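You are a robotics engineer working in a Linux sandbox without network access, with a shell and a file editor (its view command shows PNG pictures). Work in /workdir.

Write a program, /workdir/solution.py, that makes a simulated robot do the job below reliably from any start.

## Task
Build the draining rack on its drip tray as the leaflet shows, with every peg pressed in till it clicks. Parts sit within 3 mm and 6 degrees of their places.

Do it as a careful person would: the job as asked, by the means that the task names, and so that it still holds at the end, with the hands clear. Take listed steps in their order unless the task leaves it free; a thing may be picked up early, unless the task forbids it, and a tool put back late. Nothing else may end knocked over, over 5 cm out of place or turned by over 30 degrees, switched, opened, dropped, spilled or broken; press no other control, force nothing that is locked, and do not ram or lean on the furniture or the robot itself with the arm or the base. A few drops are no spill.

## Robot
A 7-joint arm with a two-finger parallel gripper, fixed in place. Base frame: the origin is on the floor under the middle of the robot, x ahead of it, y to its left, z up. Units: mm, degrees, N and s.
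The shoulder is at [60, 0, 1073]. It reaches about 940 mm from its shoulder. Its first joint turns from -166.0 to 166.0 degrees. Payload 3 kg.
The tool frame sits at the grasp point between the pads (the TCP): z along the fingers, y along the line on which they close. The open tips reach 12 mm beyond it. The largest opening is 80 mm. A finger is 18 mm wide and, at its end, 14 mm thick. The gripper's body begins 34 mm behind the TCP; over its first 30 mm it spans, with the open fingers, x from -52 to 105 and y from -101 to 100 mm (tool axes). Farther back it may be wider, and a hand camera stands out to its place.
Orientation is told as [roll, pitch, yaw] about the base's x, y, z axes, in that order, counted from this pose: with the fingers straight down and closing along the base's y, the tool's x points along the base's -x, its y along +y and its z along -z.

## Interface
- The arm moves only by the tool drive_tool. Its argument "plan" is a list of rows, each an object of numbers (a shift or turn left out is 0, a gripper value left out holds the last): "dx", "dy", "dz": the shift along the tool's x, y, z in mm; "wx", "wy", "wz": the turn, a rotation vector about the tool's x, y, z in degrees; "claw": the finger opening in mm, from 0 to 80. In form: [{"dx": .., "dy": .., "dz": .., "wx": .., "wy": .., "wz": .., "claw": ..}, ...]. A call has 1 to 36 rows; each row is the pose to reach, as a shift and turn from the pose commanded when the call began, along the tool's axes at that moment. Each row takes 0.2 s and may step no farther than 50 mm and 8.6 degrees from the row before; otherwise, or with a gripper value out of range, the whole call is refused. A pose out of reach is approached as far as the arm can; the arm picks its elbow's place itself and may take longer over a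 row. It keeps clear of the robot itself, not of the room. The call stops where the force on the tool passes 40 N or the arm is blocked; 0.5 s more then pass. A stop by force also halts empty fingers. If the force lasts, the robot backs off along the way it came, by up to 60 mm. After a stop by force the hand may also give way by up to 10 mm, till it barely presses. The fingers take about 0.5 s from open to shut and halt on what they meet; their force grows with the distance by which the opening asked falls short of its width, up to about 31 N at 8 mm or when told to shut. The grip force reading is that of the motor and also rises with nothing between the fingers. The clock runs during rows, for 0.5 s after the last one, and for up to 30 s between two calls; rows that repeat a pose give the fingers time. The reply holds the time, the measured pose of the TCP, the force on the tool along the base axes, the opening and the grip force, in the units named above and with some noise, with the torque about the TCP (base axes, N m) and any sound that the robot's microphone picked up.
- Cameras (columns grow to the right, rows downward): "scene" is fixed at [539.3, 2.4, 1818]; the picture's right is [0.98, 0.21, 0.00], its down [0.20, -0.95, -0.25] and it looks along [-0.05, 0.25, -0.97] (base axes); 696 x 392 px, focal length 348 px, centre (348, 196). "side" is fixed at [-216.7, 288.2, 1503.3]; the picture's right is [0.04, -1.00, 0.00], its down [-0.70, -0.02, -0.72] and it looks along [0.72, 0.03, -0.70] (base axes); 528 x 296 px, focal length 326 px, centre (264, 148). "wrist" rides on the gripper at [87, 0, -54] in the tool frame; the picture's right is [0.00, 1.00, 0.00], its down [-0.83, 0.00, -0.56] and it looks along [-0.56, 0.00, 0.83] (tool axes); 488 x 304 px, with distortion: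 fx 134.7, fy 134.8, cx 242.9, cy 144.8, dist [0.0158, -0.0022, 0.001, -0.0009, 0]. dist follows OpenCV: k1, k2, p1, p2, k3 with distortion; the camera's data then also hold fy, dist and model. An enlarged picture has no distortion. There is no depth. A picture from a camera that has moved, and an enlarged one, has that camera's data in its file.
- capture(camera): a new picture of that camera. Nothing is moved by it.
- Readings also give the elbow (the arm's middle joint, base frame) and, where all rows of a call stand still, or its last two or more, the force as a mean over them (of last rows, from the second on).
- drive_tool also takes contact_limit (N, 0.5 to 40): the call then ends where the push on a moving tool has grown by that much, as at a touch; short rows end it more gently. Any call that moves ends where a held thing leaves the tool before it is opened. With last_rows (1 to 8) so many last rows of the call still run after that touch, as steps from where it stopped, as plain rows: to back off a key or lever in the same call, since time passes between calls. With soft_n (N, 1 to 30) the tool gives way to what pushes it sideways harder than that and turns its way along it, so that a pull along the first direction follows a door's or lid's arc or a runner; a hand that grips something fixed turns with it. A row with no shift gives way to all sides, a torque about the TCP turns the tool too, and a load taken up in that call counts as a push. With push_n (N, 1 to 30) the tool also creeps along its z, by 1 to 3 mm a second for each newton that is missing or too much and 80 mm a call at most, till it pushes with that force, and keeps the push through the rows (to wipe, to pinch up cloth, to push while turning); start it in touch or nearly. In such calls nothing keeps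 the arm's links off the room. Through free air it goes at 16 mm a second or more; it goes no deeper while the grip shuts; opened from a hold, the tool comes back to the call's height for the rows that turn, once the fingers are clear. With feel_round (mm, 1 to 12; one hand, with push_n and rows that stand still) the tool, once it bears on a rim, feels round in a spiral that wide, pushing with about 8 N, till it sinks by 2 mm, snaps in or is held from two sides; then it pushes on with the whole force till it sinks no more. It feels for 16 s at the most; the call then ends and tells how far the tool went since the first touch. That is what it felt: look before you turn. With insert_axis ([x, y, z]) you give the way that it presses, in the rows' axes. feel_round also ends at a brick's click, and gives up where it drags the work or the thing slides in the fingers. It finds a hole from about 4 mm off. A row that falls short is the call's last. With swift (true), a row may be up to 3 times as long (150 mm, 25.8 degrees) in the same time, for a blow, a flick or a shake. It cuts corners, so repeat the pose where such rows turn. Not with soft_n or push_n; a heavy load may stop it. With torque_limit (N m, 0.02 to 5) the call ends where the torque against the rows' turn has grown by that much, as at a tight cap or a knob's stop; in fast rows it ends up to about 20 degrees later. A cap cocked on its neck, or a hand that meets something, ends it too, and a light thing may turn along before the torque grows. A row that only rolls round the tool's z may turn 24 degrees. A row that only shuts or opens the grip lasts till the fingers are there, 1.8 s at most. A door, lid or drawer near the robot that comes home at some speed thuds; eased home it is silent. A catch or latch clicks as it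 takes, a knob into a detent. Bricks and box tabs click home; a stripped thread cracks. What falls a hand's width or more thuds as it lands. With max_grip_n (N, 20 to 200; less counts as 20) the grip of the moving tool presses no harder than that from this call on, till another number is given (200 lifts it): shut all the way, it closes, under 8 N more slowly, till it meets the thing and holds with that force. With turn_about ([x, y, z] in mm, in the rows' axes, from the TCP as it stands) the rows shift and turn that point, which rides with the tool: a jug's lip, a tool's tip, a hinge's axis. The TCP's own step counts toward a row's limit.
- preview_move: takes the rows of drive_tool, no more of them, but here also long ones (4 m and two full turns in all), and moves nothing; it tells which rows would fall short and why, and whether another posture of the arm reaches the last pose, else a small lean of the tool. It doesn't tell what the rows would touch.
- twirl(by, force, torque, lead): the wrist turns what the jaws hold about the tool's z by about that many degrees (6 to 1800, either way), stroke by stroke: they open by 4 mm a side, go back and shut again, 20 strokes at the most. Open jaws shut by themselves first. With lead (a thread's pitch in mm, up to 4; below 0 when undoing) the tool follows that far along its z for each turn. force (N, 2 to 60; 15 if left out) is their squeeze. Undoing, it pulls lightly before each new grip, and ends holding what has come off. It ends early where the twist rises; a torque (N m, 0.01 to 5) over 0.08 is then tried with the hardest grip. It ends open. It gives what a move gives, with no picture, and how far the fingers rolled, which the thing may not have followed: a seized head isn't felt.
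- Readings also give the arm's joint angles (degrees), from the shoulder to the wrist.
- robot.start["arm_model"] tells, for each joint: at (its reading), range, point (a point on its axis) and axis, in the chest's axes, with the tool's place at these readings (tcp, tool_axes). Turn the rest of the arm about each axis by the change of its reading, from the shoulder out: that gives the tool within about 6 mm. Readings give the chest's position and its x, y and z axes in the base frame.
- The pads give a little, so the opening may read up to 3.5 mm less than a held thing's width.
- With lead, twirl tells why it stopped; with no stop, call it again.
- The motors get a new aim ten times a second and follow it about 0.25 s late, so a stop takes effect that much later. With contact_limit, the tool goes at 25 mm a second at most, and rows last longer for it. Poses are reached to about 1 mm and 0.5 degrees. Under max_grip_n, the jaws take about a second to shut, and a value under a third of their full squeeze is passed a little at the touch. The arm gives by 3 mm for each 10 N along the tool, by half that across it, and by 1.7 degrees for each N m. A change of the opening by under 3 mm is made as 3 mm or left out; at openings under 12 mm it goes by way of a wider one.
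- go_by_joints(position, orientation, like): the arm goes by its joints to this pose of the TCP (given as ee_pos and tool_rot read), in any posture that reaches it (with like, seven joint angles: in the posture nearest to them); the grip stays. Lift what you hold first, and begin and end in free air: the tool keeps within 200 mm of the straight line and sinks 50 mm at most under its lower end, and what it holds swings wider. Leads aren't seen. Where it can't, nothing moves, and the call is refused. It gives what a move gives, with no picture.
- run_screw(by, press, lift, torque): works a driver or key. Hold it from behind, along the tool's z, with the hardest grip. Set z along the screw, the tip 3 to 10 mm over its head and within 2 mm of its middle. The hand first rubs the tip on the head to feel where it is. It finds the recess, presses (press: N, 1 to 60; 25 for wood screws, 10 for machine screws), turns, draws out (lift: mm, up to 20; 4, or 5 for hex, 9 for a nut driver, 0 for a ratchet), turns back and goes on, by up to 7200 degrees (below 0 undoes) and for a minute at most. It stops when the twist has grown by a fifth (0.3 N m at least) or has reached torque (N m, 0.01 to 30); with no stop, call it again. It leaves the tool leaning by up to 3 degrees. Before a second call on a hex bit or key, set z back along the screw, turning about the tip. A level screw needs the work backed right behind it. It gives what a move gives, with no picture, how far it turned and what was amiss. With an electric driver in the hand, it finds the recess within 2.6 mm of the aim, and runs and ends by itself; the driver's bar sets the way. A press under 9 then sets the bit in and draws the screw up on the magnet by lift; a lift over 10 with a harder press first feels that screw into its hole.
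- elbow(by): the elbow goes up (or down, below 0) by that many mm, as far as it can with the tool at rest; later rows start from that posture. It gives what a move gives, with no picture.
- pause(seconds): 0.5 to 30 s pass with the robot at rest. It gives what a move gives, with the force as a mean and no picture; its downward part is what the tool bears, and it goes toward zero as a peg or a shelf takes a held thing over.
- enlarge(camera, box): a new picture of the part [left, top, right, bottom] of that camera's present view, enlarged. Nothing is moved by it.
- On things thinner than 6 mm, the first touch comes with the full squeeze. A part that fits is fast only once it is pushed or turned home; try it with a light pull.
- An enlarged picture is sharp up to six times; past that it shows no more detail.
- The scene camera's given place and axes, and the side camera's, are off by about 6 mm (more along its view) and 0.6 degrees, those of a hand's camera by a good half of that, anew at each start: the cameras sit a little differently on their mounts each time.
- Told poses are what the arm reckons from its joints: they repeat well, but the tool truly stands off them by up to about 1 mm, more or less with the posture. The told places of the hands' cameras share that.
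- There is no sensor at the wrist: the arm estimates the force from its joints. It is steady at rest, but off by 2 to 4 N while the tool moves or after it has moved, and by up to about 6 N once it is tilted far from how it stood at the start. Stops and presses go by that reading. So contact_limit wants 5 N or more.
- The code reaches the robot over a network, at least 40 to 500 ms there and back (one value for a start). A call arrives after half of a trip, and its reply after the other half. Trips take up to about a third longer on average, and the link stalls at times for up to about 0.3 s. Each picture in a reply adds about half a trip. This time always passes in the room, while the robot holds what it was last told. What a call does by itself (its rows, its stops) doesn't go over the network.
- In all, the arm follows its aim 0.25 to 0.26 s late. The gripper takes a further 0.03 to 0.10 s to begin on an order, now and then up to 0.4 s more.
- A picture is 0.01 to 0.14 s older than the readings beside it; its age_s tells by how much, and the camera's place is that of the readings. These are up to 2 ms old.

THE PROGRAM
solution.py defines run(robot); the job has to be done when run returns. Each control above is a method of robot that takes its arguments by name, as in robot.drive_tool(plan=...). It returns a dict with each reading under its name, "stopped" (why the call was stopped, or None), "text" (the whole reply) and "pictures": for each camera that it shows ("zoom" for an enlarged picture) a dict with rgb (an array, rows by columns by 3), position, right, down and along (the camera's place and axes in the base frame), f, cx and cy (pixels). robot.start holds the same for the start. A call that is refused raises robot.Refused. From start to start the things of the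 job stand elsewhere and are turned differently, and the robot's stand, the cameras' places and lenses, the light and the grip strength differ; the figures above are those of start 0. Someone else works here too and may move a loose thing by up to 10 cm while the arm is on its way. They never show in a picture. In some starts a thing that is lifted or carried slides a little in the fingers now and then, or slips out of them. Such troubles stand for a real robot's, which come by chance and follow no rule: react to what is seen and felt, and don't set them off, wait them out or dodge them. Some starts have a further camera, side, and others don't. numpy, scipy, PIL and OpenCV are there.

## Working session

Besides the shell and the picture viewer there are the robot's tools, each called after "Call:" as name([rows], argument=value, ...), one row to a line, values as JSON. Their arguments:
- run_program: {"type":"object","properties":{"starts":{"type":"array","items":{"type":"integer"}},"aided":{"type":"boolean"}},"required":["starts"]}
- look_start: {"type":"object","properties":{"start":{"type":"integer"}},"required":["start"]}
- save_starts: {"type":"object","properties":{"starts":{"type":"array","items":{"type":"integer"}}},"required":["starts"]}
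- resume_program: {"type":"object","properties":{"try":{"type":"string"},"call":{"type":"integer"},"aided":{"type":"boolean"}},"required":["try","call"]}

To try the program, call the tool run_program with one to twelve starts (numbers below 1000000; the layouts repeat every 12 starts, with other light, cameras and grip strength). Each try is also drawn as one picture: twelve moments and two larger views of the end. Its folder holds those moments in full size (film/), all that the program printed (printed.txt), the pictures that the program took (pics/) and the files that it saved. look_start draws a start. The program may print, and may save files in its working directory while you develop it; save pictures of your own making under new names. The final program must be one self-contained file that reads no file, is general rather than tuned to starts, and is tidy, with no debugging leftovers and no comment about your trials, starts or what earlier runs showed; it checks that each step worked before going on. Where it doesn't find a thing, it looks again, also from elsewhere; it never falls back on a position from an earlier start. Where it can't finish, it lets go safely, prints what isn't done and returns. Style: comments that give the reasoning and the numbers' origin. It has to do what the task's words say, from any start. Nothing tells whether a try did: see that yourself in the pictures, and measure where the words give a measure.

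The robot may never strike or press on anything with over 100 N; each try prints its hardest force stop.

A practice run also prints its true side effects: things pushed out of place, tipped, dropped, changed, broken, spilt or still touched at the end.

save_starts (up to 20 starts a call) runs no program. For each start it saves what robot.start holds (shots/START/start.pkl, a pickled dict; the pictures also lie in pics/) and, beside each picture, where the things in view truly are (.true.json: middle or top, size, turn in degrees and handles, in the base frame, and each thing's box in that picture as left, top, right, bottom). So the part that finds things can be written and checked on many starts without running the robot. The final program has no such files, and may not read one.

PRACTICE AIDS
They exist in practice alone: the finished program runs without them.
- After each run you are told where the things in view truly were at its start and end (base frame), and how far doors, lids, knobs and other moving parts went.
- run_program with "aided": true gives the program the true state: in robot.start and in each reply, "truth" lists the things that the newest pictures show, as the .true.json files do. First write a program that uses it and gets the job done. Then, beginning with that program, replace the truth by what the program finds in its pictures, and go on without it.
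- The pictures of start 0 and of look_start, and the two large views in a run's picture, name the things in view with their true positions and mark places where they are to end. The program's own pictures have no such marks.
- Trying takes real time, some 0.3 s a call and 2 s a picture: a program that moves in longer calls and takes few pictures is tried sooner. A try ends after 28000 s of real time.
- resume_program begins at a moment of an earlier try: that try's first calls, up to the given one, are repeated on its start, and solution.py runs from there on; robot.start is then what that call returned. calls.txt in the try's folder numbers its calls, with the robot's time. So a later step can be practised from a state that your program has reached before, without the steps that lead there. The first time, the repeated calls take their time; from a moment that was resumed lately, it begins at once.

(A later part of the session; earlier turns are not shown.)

View /tmp/m.jpg

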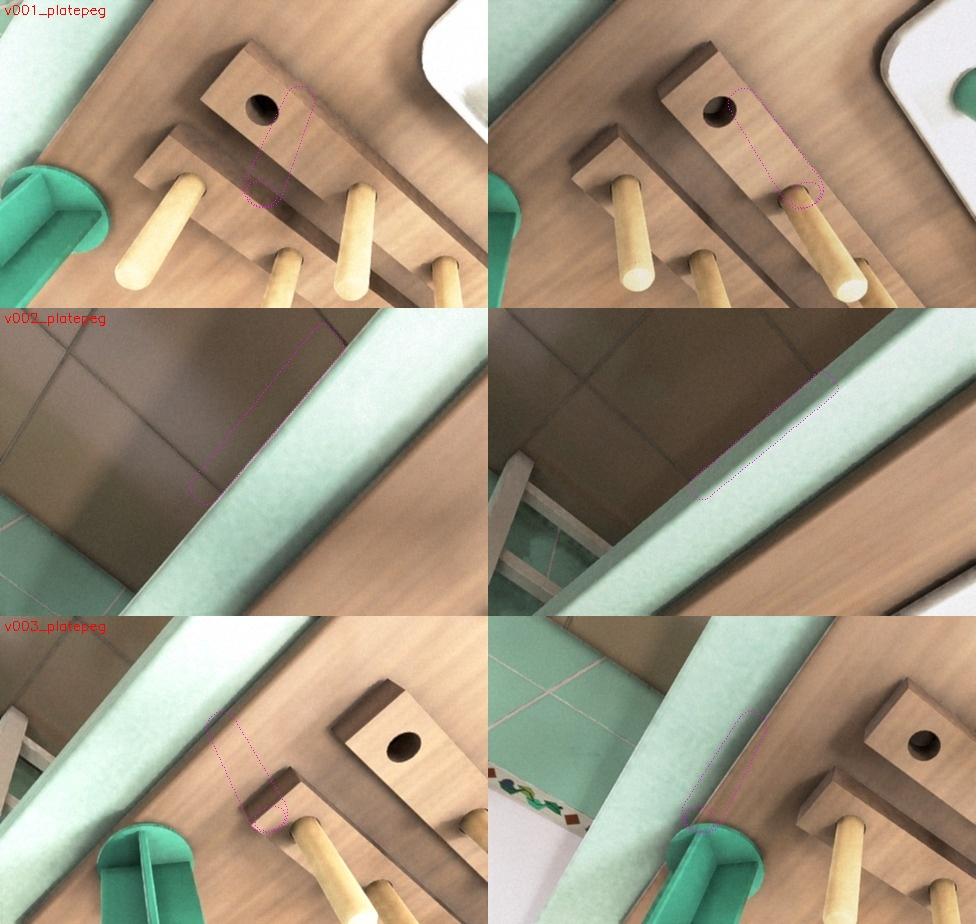

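```bash
cd /workdir; ls; ls dev src bak; wc -l src/*.py dev/tail.py
```

```text
__pycache__
bak
dev
pics
runs
shots
solution.py
src
start0
bak:
src_016
src_018
src_024

dev:
a.png
b.png
base.py
build.sh
cal.pkl
cal12.pkl
col.py
colours.pkl
e1.py
ed.py
ends.py
ends2.py
exp1.py
f0.png
f0.txt
f5.png
f6.png
g2.py
g3.py
g4.py
g5.py
g6.py
geo.py
go_on.py
holds.py
kin_test.py
lg.sh
lib.py
m0.png
m1.png
mont.py
montage.py
o1.txt
o2.txt
odd.py
p10.pkl
p10b.pkl
p10c.pkl
pick.py
rect.py
res.py
solution_016_dev.py
t1.py
t2.py
t3.py
t4.py
t5.py
t6.py
t7.pkl
t7.py
t_c2.py
t_cal.py
t_find.py
t_h2.py
t_hold.py
t_like.py
t_plan.py
t_resc.py
tail.py
truths.py

src:
p1_geometry.py
p2_arm.py
p3_plan.py
p4_vision.py
p5_job.py
   340 src/p1_geometry.py
   154 src/p2_arm.py
   269 src/p3_plan.py
   500 src/p4_vision.py
   678 src/p5_job.py
   122 dev/tail.py
  2063 total
```

```bash
cd /workdir; cat src/p1_geometry.py src/p2_arm.py
```

```text
"""Builds the draining rack on its drip tray, in the order of the leaflet.

The tray is found in the scene camera; everything else is measured with the wrist camera, by fitting
the outlines of models to enlarged pictures. Each part is looked at afresh before it is taken, and again
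in the fingers before it goes in. A peg is in when it is heard to click, any other part when it is seen
in its place. A part that can't be taken in a way that also seats it (it lies on its side, or is far
off) is first put down in a better pose; what keeps the hand from a part is put aside, and back later.

Units are mm, degrees and N. Poses are 4 x 4 matrices in the base frame unless said otherwise.
"""
import itertools
from collections import Counter
from contextlib import suppress
from dataclasses import dataclass
from functools import cached_property

import cv2
import numpy as np
from scipy.linalg import block_diag
from scipy.ndimage import gaussian_filter1d
from scipy.spatial import ConvexHull
from scipy.spatial.transform import Rotation

inv = np.linalg.inv
norm = np.linalg.norm
X, Y, Z = np.eye(3)


class Trouble(Exception):
    """A step went wrong, but may be tried again."""


# ---------------------------------------------------------------------------------------------- poses

def pose(shift=(0, 0, 0), turn=(0, 0, 0)):
    """The pose, or stack of poses, with this shift and this rotation vector."""
    shift, turn = np.broadcast_arrays(np.asarray(shift, float), np.asarray(turn, float))
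    T = np.zeros(shift.shape[:-1] + (4, 4))
    rotation = Rotation.from_rotvec(np.radians(turn).reshape(-1, 3)).as_matrix()
    T[..., :3, :3] = rotation.reshape(shift.shape[:-1] + (3, 3))
    T[..., :3, 3] = shift
    T[..., 3, 3] = 1
    return T


def frame(axes, origin):
    """The pose with these x, y and z axes."""
    T = pose(origin)
    T[:3, :3] = np.transpose(axes)
    return T


def about(axis, angles):
    return pose(turn=np.multiply.outer(angles, axis))


def turn_of(T):
    return Rotation.from_matrix(T[..., :3, :3]).as_rotvec(degrees=True)


def apply(T, points):
    return points @ np.swapaxes(T[..., :3, :3], -1, -2) + T[..., None, :3, 3]


def raised(T, height):
    return pose(np.multiply.outer(height, Z)) @ T


def nudged(T, step):
    """T shifted by step[:3] and turned about its own origin by step[3:], both in the outer axes."""
    moved = pose(turn=step[..., 3:]) @ T
    moved[..., :3, 3] = T[..., :3, 3] + step[..., :3]
    return moved


def angle(a, b):
    """The angle between unit vectors."""
    return np.degrees(np.arccos(np.clip(np.sum(a * b, -1), -1, 1)))


def swing(a, b):
    """The smallest rotation vector that takes the unit vector a to b."""
    axis = np.cross(a, b)
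    return axis / (norm(axis, axis=-1, keepdims=True) + 1e-12) * angle(a, b)[..., None]


DOWN = about(Y, 180)  # the tool at roll, pitch and yaw 0


# --------------------------------------------------------------------------------------------- shapes

def prism(profile, half_width):
    return np.array([(x, y, z) for x, z in profile for y in (-half_width, half_width)], float)


def block(xs, ys, zs):
    return np.array(list(itertools.product(xs, ys, zs)), float)


def lathe(profile, x=0, y=0):
    """A round body from (radius, height) pairs; with 36 sides it is true to 0.4 % of the radius."""
    a = np.radians(np.arange(0, 360, 10))
    return np.vstack([np.c_[x + r * np.cos(a), y + r * np.sin(a), np.full(len(a), z)] for r, z in profile])


class Shape:
    """A body of convex pieces with their colours. Marks are flat outlines on it: (corners, facing, colour)."""

    def __init__(self, pieces, colours=None, marks=()):
        self.pieces, self.marks = pieces, marks
        self.colours = colours if isinstance(colours, list) else [colours] * len(pieces)
        self.planes = [np.unique(ConvexHull(p).equations.round(6), axis=0) for p in pieces]
        self.skins = {}

    def lowest(self, T):
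        return apply(T, np.vstack(self.pieces))[..., 2].min(-1)

    def distance(self, points):
        """About how far the points are outside the body (inside: below 0)."""
        return np.min([(points @ p[:, :3].T + p[:, 3]).max(-1) for p in self.planes], axis=0)

    def skin(self, step):
        """Points all over the surface, about a step apart."""
        if step not in self.skins:
            points = []
            for piece, planes in zip(self.pieces, self.planes):
                ticks = [np.linspace(a, b, int(np.ceil((b - a) / step)) + 1)
                         for a, b in zip(piece.min(0), piece.max(0))]
                grid = np.stack(np.meshgrid(*ticks), -1).reshape(-1, 3)
                gaps = grid @ planes[:, :3].T + planes[:, 3]
                gap, normal = gaps.max(1), planes[gaps.argmax(1), :3]
                points.append((grid - gap[:, None] * normal)[abs(gap) < 0.6 * step])
            points = np.vstack(points)
            self.skins[step] = points[abs(self.distance(points)) < 0.3]
        return self.skins[step]


# All sizes below were measured by fitting these models to close pictures from many sides.

def notched_bar(half_length, notch, side):
    """The pieces of a 20 x 26 bar with two notches, 21.4 wide and 7 deep, above (side 1) or below."""
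    a, b, end = notch - 10.7, notch + 10.7, half_length
    outer = [(b, 6), (b, 11), (b + 2, 13), (end, 13), (end, 6)]
    middle = [(-a, 6), (-a, 11), (2 - a, 13), (a - 2, 13), (a, 11), (a, 6)]
    pieces = [block((-end, end), (-10, 10), (-13, 6)), prism(middle, 10),
              prism(outer, 10), prism(outer, 10) * (-1, 1, 1)]
    return [piece * (1, 1, side) for piece in pieces]


def bar_creases(half_length, notch, side):
    """The outlines of such a bar's flat face and of the three lands opposite, and its long side edges."""
    lands = [(-half_length, -notch - 12.7), (12.7 - notch, notch - 12.7), (notch + 12.7, half_length)]
    faces = [(xs, side) for xs in lands] + [((-half_length, half_length), -side)]
    return ([(block(xs, (-10, 10), (13 * up,)), up * Z, None) for xs, up in faces]
            + [(block(xs, (10 * y,), (13 * up,)), y * Y, None) for xs, up in faces for y in (-1, 1)])


SEAT_U, NOTCH_V, HOLES, PEG_IN_RAIL = 92, 42.5, (-63, -21, 21, 63), 38
RING, SOCKETS = (173, 45), ((150, -55), (198, -55))

# Parts have their origin in their middle and z up as they stand in the rack.
BEARER_SHAPE = Shape(notched_bar(80, NOTCH_V, 1), "red wood", bar_creases(80, NOTCH_V, 1))
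RAIL_SHAPE = Shape(notched_bar(112, SEAT_U, -1), "pale wood",
                   bar_creases(112, SEAT_U, -1) + [(lathe([(6.3, 13)], x), Z, None) for x in HOLES])
# A peg only clicks with its foot down. The foot has a sharp chamfer; a plate peg's top is rounded.
FOOT = [(4.3, -40), (6, -37.7)]
PEG_SHAPE = Shape([lathe(FOOT + [(6, 37.6), (5.5, 39.1), (4, 40)])], "pale wood",
                  [(lathe([(4.5, 40 * end)]), end * Z, None) for end in (1, -1)])
TALL_PEG_SHAPE = Shape([lathe([(r, z - 25) for r, z in FOOT] + [(6, 40)]),
                        lathe([(6, 40), (8.5, 44), (8.5, 58), (5.8, 65)])],
                       ["pale wood", "green"], [(lathe([(5.8, 65)]), Z, None)])
# The pot's wall mirrors what is round it; only its mouth has a colour of its own.
POT_SHAPE = Shape([lathe([(27.5, -45), (27.5, 45)])], None,
                  [(lathe([(25, 45)]), Z, "dark"), (lathe([(27.5, 45)]), Z, None)])
POT_MOUTH = Shape([lathe([(23, 43), (23, 45)])], "dark")
DIVIDER_SHAPE = Shape([lathe([(24, -54), (24, -49)]),
                       block((-22, 22), (-1.5, 1.5), (-49, 30)), block((-1.5, 1.5), (-22, 22), (-49, 30)),
                       lathe([(7, 30), (7, 51.6), (4.6, 54)])], "green")
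# In the pot all mirrors green, so there only its knob and the tops of its fins are looked for, by brightness.
DIVIDER_TOP = Shape(DIVIDER_SHAPE.pieces[-1:], None,
                    [(apply(about(Z, yaw), block((9, 22), (-1.5, 1.5), (30,))), Z, None) for yaw in range(0, 360, 90)])


def tray_fittings():
    """The green brackets, ring and sockets on the tray."""
    def stop(gap, u, v, yaw):
        profile = [(gap, 0), (gap + 5, 0), (gap + 5, 10), (gap + 2, 10), (gap, 7)]
        return apply(pose((u, v, 0), yaw * Z), prism(profile, 7))

    pieces = [lathe([(32, 0), (32, 11.7)], *RING)]
    pieces += [lathe([(11, 0), (11, 18), (10, 19)], *socket) for socket in SOCKETS]
    for u, side in itertools.product((-SEAT_U, SEAT_U), (-1, 1)):
        pieces += [stop(10.65, u, 68 * side, 0), stop(10.65, u, 68 * side, 180), stop(80.7, u, 0, 90 * side)]
    return Shape(pieces, "green")


# The tray's frame: the origin on its floor under the rack's middle, u (x) toward the ring's end and
# v (y) toward the ring's side. The tray stands loose on the board that bears the peg holder, on a table.
# Areas are (u range, v range).
FITTINGS = tray_fittings()
TRAY_AREA, RIM_Z = ((-115, 225), (-100, 100)), 7.5
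BOARD_AREA, BOARD_Z = ((-375, 485), (-185, 149)), -7
TABLE_AREA, TABLE_Z = ((-565, 680), (-220, 300)), -22  # as far as a part may lie on it
ELBOW_ROOM = 690  # along u, either way: to the wall at one end, and the crockery on the next table at the other
HOLDER_U, HOLDER_PLATE_V, HOLDER_TALL_V = (280, 330), (-125, -70, -15, 40), 95
HOLDER = Shape([block((u - 14, u + 14), (-146, 116), (BOARD_Z, BOARD_Z + 16)) for u in HOLDER_U])

# The gripper in the tool frame: body, box on its back, camera, camera stalk and flange.
HAND = Shape([block((-22, 22), (-101, 101), (-100, -34)), block((-52, -20), (-20, 20), (-90, -35)),
              block((68, 108), (-18, 18), (-80, -35)),
              prism([(68, -60), (100, -80), (48, -150), (20, -130)], 12), lathe([(48, -160), (48, -100)])])
FINGER = Shape([block((-9, 9), (0, 14), (-8, 12)),
                np.vstack([block((-9, 9), (0, 14), (-8,)), block((-10, 10), (0, 26), (-20, -36))])])
FINGER_TIP = block((-9, 0, 9), range(0, 15, 2), (12,))


def both_fingers(points, opening):
    """Points of one finger, given from its pad's face, on both fingers at this opening (or openings)."""
    one = points + np.multiply.outer(opening, Y / 2)[..., None, :]
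    return np.concatenate([one, one * (1, -1, 1)], -2)


# ---------------------------------------------------------------------------------------- kinds of parts

def spread(points, count):
    """So many of the points, each as far as can be from the ones before."""
    chosen, gaps = [], norm(points - points.mean(0), axis=1)
    for _ in range(count):
        chosen.append(points[gaps.argmax()])
        gaps = np.minimum(gaps, norm(points - chosen[-1], axis=1))
    return np.array(chosen)


@dataclass(eq=False)
class Kind:
    name: str
    shape: Shape
    symmetries: np.ndarray  # turns that leave the part the same
    rests: list             # (turn from upright, cost of putting it down so or None) for each way it can lie
    holds: list             # (tool in the part's frame, width between the pads, cost)
    entry: float            # how far below the mouth of its seat it ends
    clicks: bool = False
    is_round: bool = False
    telltale: Shape = None  # what to search for by colour, if not the whole shape

    def on_rim(self, tools):
        """Which of these holds keep the finger tips short of a round part's axis."""
        return self.is_round & (norm(tools[..., :2, 3], axis=-1) > 12)

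    def foot(self, T):
        """The middle of the lower end, with the part at T."""
        return T[:3, 3] + T[:3, 2] * self.shape.lowest(UPRIGHT)

    @cached_property
    def probes(self):
        """For each colour: points where the part shows it, and points 8 mm off the part, where it doesn't."""
        shape, rng, probes = self.telltale or self.shape, np.random.default_rng(0), []
        for colour in dict.fromkeys(shape.colours):
            on = Shape([p for p, c in zip(shape.pieces, shape.colours) if c == colour]).skin(2)
            off = on + rng.normal(0, 7, on.shape)
            off = off[abs(shape.distance(off) - 8) < 2]
            probes.append((colour, spread(on, 40), spread(off, 40)))
        return probes

    @cached_property
    def grips(self):
        """Holds that keep the part off the hand: poses (hold, symmetry, 4, 4), widths and costs."""
        tools, widths, costs = (np.array(column) for column in zip(*self.holds))
        skin = self.shape.skin(4)
        skin = skin[::max(1, len(skin) // 600)]
        fits = np.array([HAND.distance(apply(inv(tool), skin)).min() > 3 for tool in tools])
        return self.symmetries @ tools[fits, None], widths[fits], costs[fits]


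MOST_SLIDE = 27  # a part that slides any farther in the fingers is out of them


def bar_holds(along):
    """Across either pair of faces, from any side, at several places, leans and depths."""
    holds = []
    for roll, x, sink, lean, flip in itertools.product(
            (0, 90, 180), along, (10, 5, 0, -3, -8), (-60, -45, -30, -15, 0, 15, 30, 45, 60), (0, 180)):
        height, width = (20, 26) if roll == 90 else (26, 20)
        if sink < 0 and (lean or abs(x) > 20):
            continue  # the very tips of the pads hold a bar only near its middle
        tool = about(X, roll) @ pose((x, 0, height / 2 - sink), lean * Y) @ about(Z, flip) @ DOWN
        holds.append((tool, width, abs(x) / 40 + {10: 0, 5: 0.4, 0: 0.9, -3: 1.4, -8: 6}[sink]))
    return holds


def round_holds(width, heights, spins=(0,), short=0, leans=(*range(0, 60, 10), *range(60, 181, 15))):
    """Across a round part, at (height, cost) pairs along it, at leans from its axis, so far short of that axis."""
    return [(about(Z, spin) @ pose((side * short, 0, z), side * lean * Y) @ DOWN, width, cost)
            for (z, cost), spin, lean, side in itertools.product(heights, spins, leans, (1, -1))
            if side == 1 or lean % 180]


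def tip_holds(width, heights, axis_height, leans=(60, 75, 90, 105, 120)):
    """For a thin part that lies on the bench: the finger tips, 18 wide and 12 long, stay 0.7 above that."""
    return [hold for lean in leans for hold in round_holds(
        width, heights, leans=[lean], short=np.dot((9, 12), abs(about(Z, lean)[:2, 0])) + 0.7 - axis_height)]


def pegged_rail(count):
    """A rail with its first pegs in. They keep the hand off its middle, but then one of them is a handle."""
    pegs = [pose((x, 0, PEG_IN_RAIL)) for x in HOLES[:count]]
    shape = Shape(RAIL_SHAPE.pieces + [apply(T, PEG_SHAPE.pieces[0].clip((-6, -6, -25), None)) for T in pegs],
                  "pale wood", RAIL_SHAPE.marks[:len(RAIL_SHAPE.marks) - len(HOLES)])
    handles = round_holds(12, [(16, 0.5)], spins=(0, 180), leans=(0, 15, 30, 45))
    return Kind("rail", shape, pose()[None], [(UPRIGHT, 0), (about(X, 90), 3), (about(X, -90), 3)],
                RAIL.holds + [(T @ tool, width, cost) for T in pegs[1:3] for tool, width, cost in handles], RAIL.entry)


ANY_TURN, QUARTER_TURNS, HALF_TURNS = (about(Z, np.arange(0, 360, step)) for step in (15, 90, 180))
UPRIGHT, LYING, UPSIDE_DOWN = pose(), about(Y, 90), about(X, 180)
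BAR_RESTS = [(UPRIGHT, 0), (about(X, 90), 0), (UPSIDE_DOWN, 1), (about(Y, 90), 1)]

BEARER = Kind("bearer", BEARER_SHAPE, HALF_TURNS, BAR_RESTS, bar_holds((-65, -20, 0, 20, 65)), 10)
RAIL = Kind("rail", RAIL_SHAPE, HALF_TURNS, BAR_RESTS, bar_holds((-72, -42, -20, 0, 20, 42, 72)), 14)
RAILS = [RAIL] + [pegged_rail(count) for count in (1, 2, 3, 4)]
# Deep holds cost least: they keep a part that slides a little. A peg that lies along the tray's low rim
# can just be pinched with one finger resting on that rim.
PEG = Kind("plate peg", PEG_SHAPE, ANY_TURN, [(UPRIGHT, 3), (LYING, 0), (UPSIDE_DOWN, 4)],
           round_holds(12, [(12, 0), (20, 1), (30, 2), (0, 2), (-20, 2)])
           + tip_holds(12, [(z, 3) for z in (30, 15, 0, -15, -30)], 6)
           + tip_holds(12, [(z, 6) for z in (25, 12, 0, -12, -25)], 6 - RIM_Z, leans=[90]),
           15, clicks=True, is_round=True)
TALL_PEG = Kind("tall peg", TALL_PEG_SHAPE, ANY_TURN, [(UPRIGHT, 3), (about(Y, 88.8), 0)],
                round_holds(17, [(46, 0), (52, 0.5)]) + round_holds(12, [(20, 1)])
                + tip_holds(17, [(50, 2)], 8.5) + tip_holds(12, [(15, 3), (-20, 3), (-50, 5)], 7),
                19, clicks=True, is_round=True)
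POT = Kind("pot", POT_SHAPE, ANY_TURN, [(UPRIGHT, 0), (LYING, 2), (UPSIDE_DOWN, None)],
           round_holds(55, [(20, 0), (28, 0.3), (36, 0.7), (0, 1), (-30, 2)]) + round_holds(55, [(36, 1.5)], short=5)
           + round_holds(55, [(36, 1), (39, 2)], short=3, leans=(35, 45, 55)), 12, is_round=True, telltale=POT_MOUTH)
# A lying divider rests on its disc and on two fins, with the knob 5.5 degrees down. It is taken by its knob,
# or by its disc where the knob is hemmed in.
DIVIDER = Kind("divider", DIVIDER_SHAPE, QUARTER_TURNS,
               [(UPRIGHT, 0), (about(Y, 95.5) @ about(Z, 45), 0)],
               round_holds(14, [(47, 0)], range(0, 90, 15))
               + round_holds(48, [(-51.5, 4)], (30, 45, 60), leans=range(60, 121, 15)), 86)


# ------------------------------------------------------------------------------------------------ arm

class Arm:
    """The robot's controls in terms of poses, and what the arm can reach."""

    def __init__(self, robot):
        self.robot, self.state = robot, robot.start
        model = robot.start["arm_model"]
        chest = frame(robot.start["chest axes"], robot.start["chest position"])
        self.zero, self.limits = np.array(model["at"]), np.array(model["range"])
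        self.axes = np.array(model["axis"]) @ chest[:3, :3].T
        self.pivots = apply(chest, np.array(model["point"]))
        self.tool = chest @ frame(model["tool_axes"], model["tcp"])
        self.shoulder = self.pivots[0]
        self.aim = self.pose  # the commanded pose, from which rows count
        self.holding = self.clicked = False
        self.bench = None  # the tray's frame, once it is known: it tells where the wall is

    @property
    def pose(self):
        rotation = Rotation.from_euler("xyz", self.state["tool_rot"], degrees=True)
        return pose(self.state["ee_pos"], rotation.as_rotvec(degrees=True)) @ DOWN

    @property
    def width(self):
        return self.state["width"]

    @property
    def push(self):
        """How hard the tool presses down."""
        return self.state["wrist_force"][2]

    def bearing(self, points):
        offset = points - self.shoulder
        return np.degrees(np.arctan2(offset[..., 1], offset[..., 0]))

    def forward(self, joints):
        """The tool's poses, and each joint's axis and pivot, for a stack of joint angles."""
        T, axes, pivots = pose(np.zeros((len(joints), 3))), [], []
        for axis, pivot, change in zip(self.axes, self.pivots, (joints - self.zero).T):
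            axes.append(T[:, :3, :3] @ axis)
            pivots.append(T[:, :3, :3] @ pivot + T[:, :3, 3])
            T = T @ pose(pivot) @ about(axis, change) @ pose(-pivot)
        return T @ self.tool, np.stack(axes, 1), np.stack(pivots, 1)

    @staticmethod
    def lean_and_yaw(T, near):
        """The tool's turn as a lean from straight down after a yaw, which is taken close to near."""
        lean = swing(-Z, T[..., :3, 2])
        yaw = turn_of(pose(turn=-lean) @ T @ DOWN)[..., 2]
        return lean, near + (yaw - near + 180) % 360 - 180

    def solve(self, T):
        """For a stack of poses: joint angles with the elbow up, their strain (inf: out of reach), and
        three points in the forearm and the wrist, which are about 60 thick in radius."""
        bearing = self.bearing(T[:, :3, 3] - 250 * T[:, :3, 2])
        middle = self.limits[6].mean()
        joints = np.tile([0.0, 15, 0, 95, 0, 70, 0], (len(T), 1))
        joints[:, 0], joints[:, 6] = bearing, bearing - self.lean_and_yaw(T, bearing - middle)[1]
        mobility = np.array([1, 1, 0.05, 1, 1, 1, 1])  # the arm itself hardly swings its elbow aside
        for _ in range(14):  # damped Newton steps, in which 300 mm count as much as a radian
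            now, axes, pivots = self.forward(joints)
            error = np.c_[(T - now)[:, :3, 3] / 300, np.radians(turn_of(T @ inv(now)))]
            jacobian = np.concatenate([np.cross(axes, now[:, None, :3, 3] - pivots) / 300, axes], 2)
            weighted = jacobian * mobility[:, None]
            normal = np.swapaxes(jacobian, 1, 2) @ weighted + 0.002 * np.eye(6)
            step = np.degrees(weighted @ np.linalg.solve(normal, error[..., None]))[..., 0]
            joints += step * np.minimum(1, 25 / (abs(step).max(1, keepdims=True) + 1e-9))
        joints[:, 6] = middle + (joints[:, 6] - middle + 180) % 360 - 180
        limits = self.limits.copy()
        limits[3, 0] = 24  # about here the arm is stretched straight
        spare = np.minimum(joints - limits[:, 0], limits[:, 1] - joints).min(1)
        links = np.stack([(pivots[:, 3] + pivots[:, 4]) / 2, pivots[:, 4], apply(T, -207 * Z[None])[:, 0]], 1)
        if self.bench is not None:  # 2 mm from the wall count as a degree from a joint's limit
            hand, wrist = (abs(apply(inv(self.bench), points)[..., 0]).max(1)
                           for points in (apply(T, HAND.skin(40)), links))
            spare = np.minimum(spare, 5 + (ELBOW_ROOM - np.maximum(hand, wrist + 60)) / 2)
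        reached = (norm(error, axis=1) < 0.005) & (spare > 10)
        return joints, np.where(reached, np.maximum(0, 30 - spare) / 10, np.inf), links

    def eased(self, poses):
        """Of poses in the order of liking, the first that is easy to reach, else the first within reach."""
        strain = self.solve(poses)[1]
        return poses[np.argmax((strain < 1.5) * 1 + np.isfinite(strain))]

    def path(self, goal, stride=45, turn=8):
        """Poses on the straight way to the goal, a row apart. The wrist turns the way its range allows."""
        start = self.aim
        here, there = self.state["joint angles"], self.solve(goal[None])[0][0]
        lean0, yaw0 = self.lean_and_yaw(start, here[0] + here[2] - here[6])
        small = norm(turn_of(goal @ inv(start))) < 10
        lean1, yaw1 = self.lean_and_yaw(goal, yaw0 if small else there[0] + there[2] - there[6])
        shift = (goal - start)[:3, 3]
        rows = int(max(norm(shift) / stride, (abs(yaw1 - yaw0) + norm(lean1 - lean0)) / turn)) + 1
        t = np.linspace(0, 1, rows + 1)[1:, None]
        yaws = about(Z, yaw0 + t[:, 0] * (yaw1 - yaw0))
        return pose(start[:3, 3] + t * shift, lean0 + t * (lean1 - lean0)) @ yaws @ DOWN

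    def listen(self, reply):
        heard = [line for line in reply["text"].splitlines() if line.startswith("heard")]
        self.clicked |= any(word in line for line in heard for word in ("snap", "click"))
        return reply

    def drive(self, steps, claw=None, **options):
        """One call with rows given as poses in the tool's frame."""
        rows = [dict(zip(("dx", "dy", "dz", "wx", "wy", "wz"), map(float, (*step[:3, 3], *turn_of(step)))))
                for step in steps]
        if claw is not None:
            rows = [dict(row, claw=float(claw)) for row in rows]
        self.state = self.listen(self.robot.drive_tool(plan=rows, **options))
        way, self.aim = self.aim[:3, :3] @ steps[-1][:3, 3], self.aim @ steps[-1]
        lag = np.r_[(self.pose - self.aim)[:3, 3], turn_of(self.pose @ inv(self.aim))]
        if self.state["stopped"] and "contact_limit" in options:  # the command stays on its line
            self.aim = pose(way * (lag[:3] @ way) / (way @ way)) @ self.aim
        elif self.state["stopped"] or "push_n" in options:
            self.aim = self.pose
        elif abs(self.push) < 6:
            # The arm moves in steps of about 1 mm and 0.5 degrees, so chasing a small lag only rocks it.
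            self.aim = nudged(self.aim, lag * (1 if norm(lag) > 3 else 0.2))
        if self.holding and self.width < 6:  # the thinnest part is 12 wide
            self.holding = False
            raise Trouble("it slipped out of the fingers")

    def go(self, goal, claw=None):
        """Goes straight through free air; a held part is spared jolts."""
        poses = self.path(goal, 30, 6) if self.holding else self.path(goal)
        # 20 rows turn by less than 180 degrees, so their rotation vectors can't be mistaken.
        for part in np.array_split(poses, -(-len(poses) // 20)):
            self.drive(inv(self.aim) @ part, claw)
            if self.state["stopped"] or norm((self.pose - part[-1])[:3, 3]) > 40:
                raise Trouble("the arm did not get there")

    def settle(self, goal):
        """Goes to a pose that has to be met as well as the arm can."""
        for _ in range(4):
            self.go(goal)
            left = inv(self.pose) @ goal
            if norm(left[:3, 3]) < 1.3 and norm(turn_of(left)) < 0.8:
                return
        if norm(left[:3, 3]) > 2.5 or norm(turn_of(left)) > 2:
            raise Trouble("the arm did not get there")

    def slide(self, shift, limit=None, stride=10):
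        """A slow straight move, which ends at a touch of limit N. Tells whether it touched."""
        rows = min(36, int(norm(shift) / stride) + 1)
        steps = np.linspace(0, 1, rows + 1)[1:, None] * (self.aim[:3, :3].T @ shift)
        self.drive(pose(steps), **({"contact_limit": limit} if limit else {}))
        return bool(self.state["stopped"])

    def grip(self, opening):
        self.holding = False
        self.drive([pose()] * 2, opening)
```

```bash
cd /workdir; cat src/p3_plan.py
```

```text
# ---------------------------------------------------------------------------------------------- room

class HeightMap:
    """The highest point over each 2 mm cell of the bench, in the tray's frame.

    What is clear of this map at some pose is clear straight above it too, so the hand always comes
    from above and leaves upward.
    """

    CELL, ORIGIN, SIZE = 2, np.array([-900, -500]), (950, 550)

    def __init__(self, tray, parts):
        self.tray, self.to_tray = tray, inv(tray)
        ticks = [o + self.CELL * np.arange(n) for o, n in zip(self.ORIGIN, self.SIZE)]
        u, v = np.meshgrid(*ticks, indexing="ij")
        heights = np.full(self.SIZE, TABLE_Z, np.float32)
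        heights[self.within(u, v, BOARD_AREA)] = BOARD_Z
        heights[self.within(u, v, TRAY_AREA)] = RIM_Z
        heights[self.within(u, v, TRAY_AREA, -4)] = 0
        things = [(FITTINGS, tray), (HOLDER, tray)] + [(part.kind.shape, part.pose) for part in parts]
        for shape, T in things:
            points = apply(self.to_tray @ T, shape.skin(1.5))
            np.maximum.at(heights, self.cells(points), points[:, 2])
        self.solid = heights
        # The leaflet leans back by about 50 degrees, somewhere behind the tray: a ramp keeps the hand off.
        ramp = np.minimum(TABLE_Z + (v - 160) * np.tan(np.radians(55)), 330)
        behind = self.within(u, v, ((-450, 260), (160, 600)))
        self.maps = {0: np.where(behind, np.maximum(heights, ramp), heights).astype(np.float32)}

    @staticmethod
    def within(u, v, area, margin=0):
        (u0, u1), (v0, v1) = area
        return (u >= u0 - margin) & (u <= u1 + margin) & (v >= v0 - margin) & (v <= v1 + margin)

    def cells(self, points):
        return tuple(np.clip((points[..., k] - self.ORIGIN[k]) / self.CELL + 0.5, 0, self.SIZE[k] - 1).astype(int)
                     for k in (0, 1))

    def top(self, points, margin):
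        """The greatest height within margin of points in the tray's frame (margin below 0: the least)."""
        if margin not in self.maps:
            size = 2 * (abs(margin) // self.CELL) + 1
            disc = cv2.getStructuringElement(cv2.MORPH_ELLIPSE, (size, size))
            self.maps[margin] = (cv2.dilate if margin > 0 else cv2.erode)(self.maps[0], disc)
        return self.maps[margin][self.cells(points)]

    def lift(self, T, points):
        """How far points that ride on the poses T stay above what is truly under them."""
        points = apply(self.to_tray @ T, points)
        return (points[..., 2] - self.solid[self.cells(points)]).min(-1)

    def clearance(self, T, points, margin):
        """How far points that ride on the poses T stay above whatever lies within margin of them."""
        points = apply((self.to_tray @ T).astype(np.float32), points.astype(np.float32))
        return (points[..., 2] - self.top(points, margin)).min(-1)


# ------------------------------------------------------------------------------------------ planning

@dataclass
class Plan:
    pick: np.ndarray     # the tool where it takes the part
    opening: float       # of the fingers on their way down
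    width: float         # of the part between them
    in_hand: np.ndarray  # the part in the tool's frame
    target: np.ndarray   # where the part goes
    final: bool          # whether that is its seat


class Planner:
    """Chooses how to hold a part, and where to put it down in between if no one hold does the job.

    Costs are rough grades: 0 is ideal, and putting a part down once more costs REGRIP.
    """

    REGRIP = 5
    RELEASE = 10     # the fingers open by this much to let go
    MOST_LEAN = 78   # of the tool from straight down; beyond that the wrist comes too near the bench
    PRESS_LEAN = 45  # at more of a lean a peg is only stood in its hole, and then gripped anew from above

    def __init__(self, arm, room):
        self.arm, self.room = arm, room

    def rate(self, tools, openings, margin=2):
        """The cost of having the tool at each of these poses, with the fingers at these openings."""
        room = self.room
        fingers = both_fingers(FINGER.skin(7), openings)
        cost = np.where(room.clearance(tools, fingers, margin) > 0.5, 0.0, np.inf)
        ok = np.isfinite(cost)
        cost[ok] += np.where(room.clearance(tools[ok], HAND.skin(12), 6) > 2, 0, np.inf)
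        ok = np.isfinite(cost)
        if not ok.any():
            return cost
        tools = tools[ok]
        _, strain, links = self.arm.solve(tools)
        reached = np.isfinite(strain)
        if reached.any():  # the hand also has to get away again: back along itself, then up
            away = raised(tools[reached] @ pose(-30 * Z), 100)
            strain[reached] = np.maximum(strain[reached], self.arm.solve(away)[1])
        strain[room.clearance(pose(), links, 60) < 75] = np.inf
        tight = (0.5 * (room.clearance(tools, fingers[ok], margin + 4) < 2.5)
                 + 1.5 * (room.clearance(tools, HAND.skin(12), 12) < 6))
        lean = angle(tools[:, :3, 2], -Z)
        cost[ok] = strain + tight + (lean / 30) ** 2 + 2 * (lean > 65)
        return cost

    def grade(self, kind, places, spare, misfit=3, aside=0):
        """For the part at each place and each hold: the best symmetry's cost, its index and the tool's pose.

        The fingers always close along a level line; the pads turn a part that is askew by up to misfit.
        """
        grips, widths, _ = kind.grips
        tools = places[:, None, None] @ grips @ pose(aside * Y)
        closing = tools[..., :3, 1]
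        askew = np.degrees(np.arcsin(np.clip(abs(closing[..., 2]), 0, 1)))
        usable = (askew < misfit) & (angle(tools[..., :3, 2], -Z) < self.MOST_LEAN)
        level = closing[usable] * (1, 1, 0)
        turns = swing(closing[usable], level / norm(level, axis=1, keepdims=True))
        tools[usable] = nudged(tools[usable], np.c_[np.zeros_like(turns), turns])
        openings = np.broadcast_to(np.minimum(widths + spare, 80)[:, None], usable.shape)
        cost = np.full(usable.shape, np.inf)
        for chunk in np.array_split(np.argwhere(usable), usable.sum() // 2000 + 1):
            at = tuple(chunk.T)
            cost[at] = self.rate(tools[at], openings[at]) + askew[at] / 15
        # Of equal ways, take the one with the camera on the robot's side: the wrist turns least.
        outward = tools[..., :3, 3] - self.arm.shoulder
        cost += 0.1 * (1 + np.sum(tools[..., :2, 0] * outward[..., :2], -1) / norm(outward[..., :2], axis=-1))
        best = cost.argmin(2)
        return cost.min(2), best, np.take_along_axis(tools, best[..., None, None, None], 2)[:, :, 0]

    def stopovers(self, kind, near, avoid=()):
        """Poses in which the part could be put down on a free, flat piece of the board, and their costs."""
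        room = self.room
        (u0, u1), (v0, v1) = BOARD_AREA
        spots = np.array([(u, v, BOARD_Z) for u in range(u0, u1, 15) for v in range(v0, v1, 15)], float)
        reach = norm(apply(room.tray, spots)[:, :2] - self.arm.shoulder[:2], axis=1)
        crowded = sum(np.clip(room.top(spots, margin) - RIM_Z, 0, 60) / 60 for margin in (40, 70, 110))
        cost = crowded + abs(reach - 580) / 150 + norm(apply(room.tray, spots) - near, axis=1) / 500
        for point in avoid:
            cost += np.maximum(0, 250 - norm(apply(room.tray, spots) - point, axis=1)) / 20
        places, costs = [], []
        for rest, rest_cost in kind.rests:
            if rest_cost is None:
                continue
            for yaw in (0,) if kind.is_round and rest[2, 2] > 0.9 else range(0, 360, 45):
                turned = about(Z, yaw) @ rest
                skin = apply(turned, kind.shape.skin(8))
                feet = spots[:, None] + skin[skin[:, 2] < skin[:, 2].min() + 25]
                flat = (room.top(feet, 24).max(1) <= BOARD_Z) & (room.top(feet, -10).min(1) >= BOARD_Z)
                if flat.any():
                    best = np.where(flat, cost, np.inf).argmin()
                    places.append(room.tray @ pose(spots[best] - kind.shape.lowest(turned) * Z) @ turned)
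                    costs.append(self.REGRIP + rest_cost + cost[best] / 2)
        return np.array(places), np.array(costs)

    def parking(self, part, in_hand, width):
        """Where a part can be put down as it is held now."""
        stops, costs = self.stopovers(part.kind, part.pose[:3, 3])
        if len(stops):
            places = (stops[:, None] @ part.kind.symmetries).reshape(-1, 4, 4)
            tools = places @ inv(in_hand)
            costs = np.repeat(costs, len(part.kind.symmetries))
            costs[(abs(tools[:, 2, 1]) > 0.1) | (angle(tools[:, :3, 2], -Z) > self.MOST_LEAN + 5)] = np.inf
            ok = np.isfinite(costs)
            costs[ok] += self.rate(tools[ok], np.full(ok.sum(), min(80, width + 24)))
            if np.isfinite(costs.min()):
                return places[costs.argmin()]
        raise Trouble("there is no place to put it down")

    def run_up(self, tool, opening):
        """From where the tool comes to this pose, as a shift: back along itself if that is free, else up."""
        back = -30 * tool[:3, 2]
        poses = pose(np.outer((0.33, 0.67, 1), back)) @ tool
        free = (self.room.clearance(poses, HAND.skin(12), 6).min() > 2
                and self.room.clearance(poses, both_fingers(FINGER.skin(7), opening), 2).min() > 0.5)
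        return back if free else 30 * Z

    def rests_on_tips(self, tools, openings):
        return self.room.lift(tools, both_fingers(FINGER_TIP, openings)) < 1.5

    def picks(self, kind, T):
        """For each hold of a part at T: the cost of taking it so, the tool's pose and the fingers' opening."""
        if kind.is_round:  # count its turns from a level line: across the arm's reach, or across itself
            level = np.cross(Z, T[:3, 3] - self.arm.shoulder if abs(T[2, 2]) > 0.995 else T[:3, 2])
            level = np.cross(np.cross(T[:3, 2], level), T[:3, 2])
            level /= norm(level)
            T = frame([np.cross(level, T[:3, 2]), level, T[:3, 2]], T[:3, 3])
        grips, widths, _ = kind.grips
        # Open wide where there is room, as that forgives an error in the part's place. Where there is
        # little, a lying peg may be taken off centre: it rolls to the middle as the fingers close.
        ways = [(24, 0, 0), (10, 0, 0.7)] + [(8, 4, 2), (8, -4, 2)] * int(kind.clicks and abs(T[2, 2]) < 0.2)
        options = []
        for spare, aside, penalty in ways:
            (cost,), _, (tools,) = self.grade(kind, T[None], spare, 25, aside)
            openings = np.minimum(widths + spare, 80)
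            cost[kind.on_rim(grips[:, 0]) & ~self.rests_on_tips(tools, openings)] = np.inf
            options.append((cost + penalty, tools, openings))
        costs, tools, openings = (np.array(column) for column in zip(*options))
        best = costs.argmin(0), np.arange(len(widths))
        return costs[best], tools[best], openings[best]

    def plan(self, part, seat, avoid=(), rng=None):
        """The next handling of a part, or None. With no seat it is put aside, away from the points to avoid.

        With rng, good holds are shuffled, to get another one.
        """
        kind = part.kind
        grips, widths, hold_cost = kind.grips
        if rng is not None:
            hold_cost = hold_cost + rng.uniform(0, 1.5, len(hold_cost))
        pick_cost, picks, openings = self.picks(kind, part.pose)
        if np.isinf(pick_cost.min()):
            return None
        places, symmetry = pose()[None], np.zeros((1, len(widths)), int)
        direct = np.full(symmetry.shape, np.inf)
        if seat is not None:
            places = seat[None]
            direct, symmetry, tools = self.grade(kind, places, self.RELEASE)
            lean = angle(tools[..., :3, 2], -Z)
            direct += np.where(kind.clicks & (lean > self.PRESS_LEAN), self.REGRIP - 1,
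                               2 * (lean / 30) ** 2 + hold_cost)  # seating wants a straight, firm hold
        onward = direct  # for each place and hold: the cost from putting the part down there to the end
        if np.min(pick_cost + hold_cost + direct) > self.REGRIP + 2:
            stops, stop_costs = self.stopovers(kind, part.pose[:3, 3], avoid)
            if len(stops):
                stop_cost, stop_symmetry, _ = self.grade(kind, stops, 24)
                for _ in range(3):  # a bar on its side may need three: into the open, on end, upright
                    remaining = 0 if seat is None else (stop_cost + hold_cost + onward.min(0)).min(1)
                    onward = np.vstack([direct, stop_cost + (stop_costs + remaining)[:, None]])
                places, symmetry = np.vstack([places, stops]), np.vstack([symmetry, stop_symmetry])
        total = pick_cost + hold_cost + onward
        if np.isinf(total.min()):
            return None
        place, hold = np.unravel_index(total.argmin(), total.shape)
        return Plan(pick=picks[hold], opening=openings[hold], width=widths[hold],
                    in_hand=inv(grips[hold, symmetry[place, hold]]), target=places[place], final=place == 0)

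    def shove(self, part):
        """For a peg that lies along a wall: a start for the shut fingers behind its end, and the shift that
        pushes it lengthwise to where it can be taken. None if there is no such stroke."""
        kind, T, room = part.kind, part.pose, self.room
        if not kind.clicks or abs(T[2, 2]) > 0.1:
            return None
        half, axis = -kind.shape.lowest(UPRIGHT), T[:3, 2] * (1, 1, 0) / norm(T[:2, 2])
        for wall in room.tray[:3, :2].T:  # all walls here run along or across the tray
            if abs(wall @ axis) > np.cos(np.radians(8)):
                axis = wall
        core = np.outer(np.linspace(-half, half, 40), Z)
        strokes = []
        for way in (axis, -axis):
            for length in range(15, 300, 15):
                moved = pose(length * way) @ T
                if not 3 < room.lift(moved, core) < 10:  # it would run into something, or off an edge
                    break
                if np.isfinite(self.picks(kind, moved)[0].min()):
                    # The shut tips are 28 long along the way; they start 4 behind it and 4 over the bench.
                    behind = frame([np.cross(way, Z), way, Z], T[:3, 3] - (half + 18) * way + 10 * Z)
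                    starts = (behind @ pose(np.outer(np.arange(-6, 7), X))[:, None] @ HALF_TURNS @ DOWN)
                    starts, shift = starts.reshape(-1, 4, 4), (length + 10) * way
                    costs = np.max([self.rate(pose(share * shift) @ starts, np.zeros(len(starts)), margin=0)
                                    for share in np.linspace(0, 1, length // 15 + 2)], axis=0)
                    costs += norm((starts - behind)[:, :3, 3], axis=1) / 20 + length / 100
                    costs += room.clearance(starts, both_fingers(FINGER.skin(7), 0), 2) < 0.5
                    strokes.append((costs.min(), starts[costs.argmin()], shift))
                    break
        cost, *stroke = min(strokes, key=lambda item: item[0], default=(np.inf,))
        return stroke if np.isfinite(cost) else None
```

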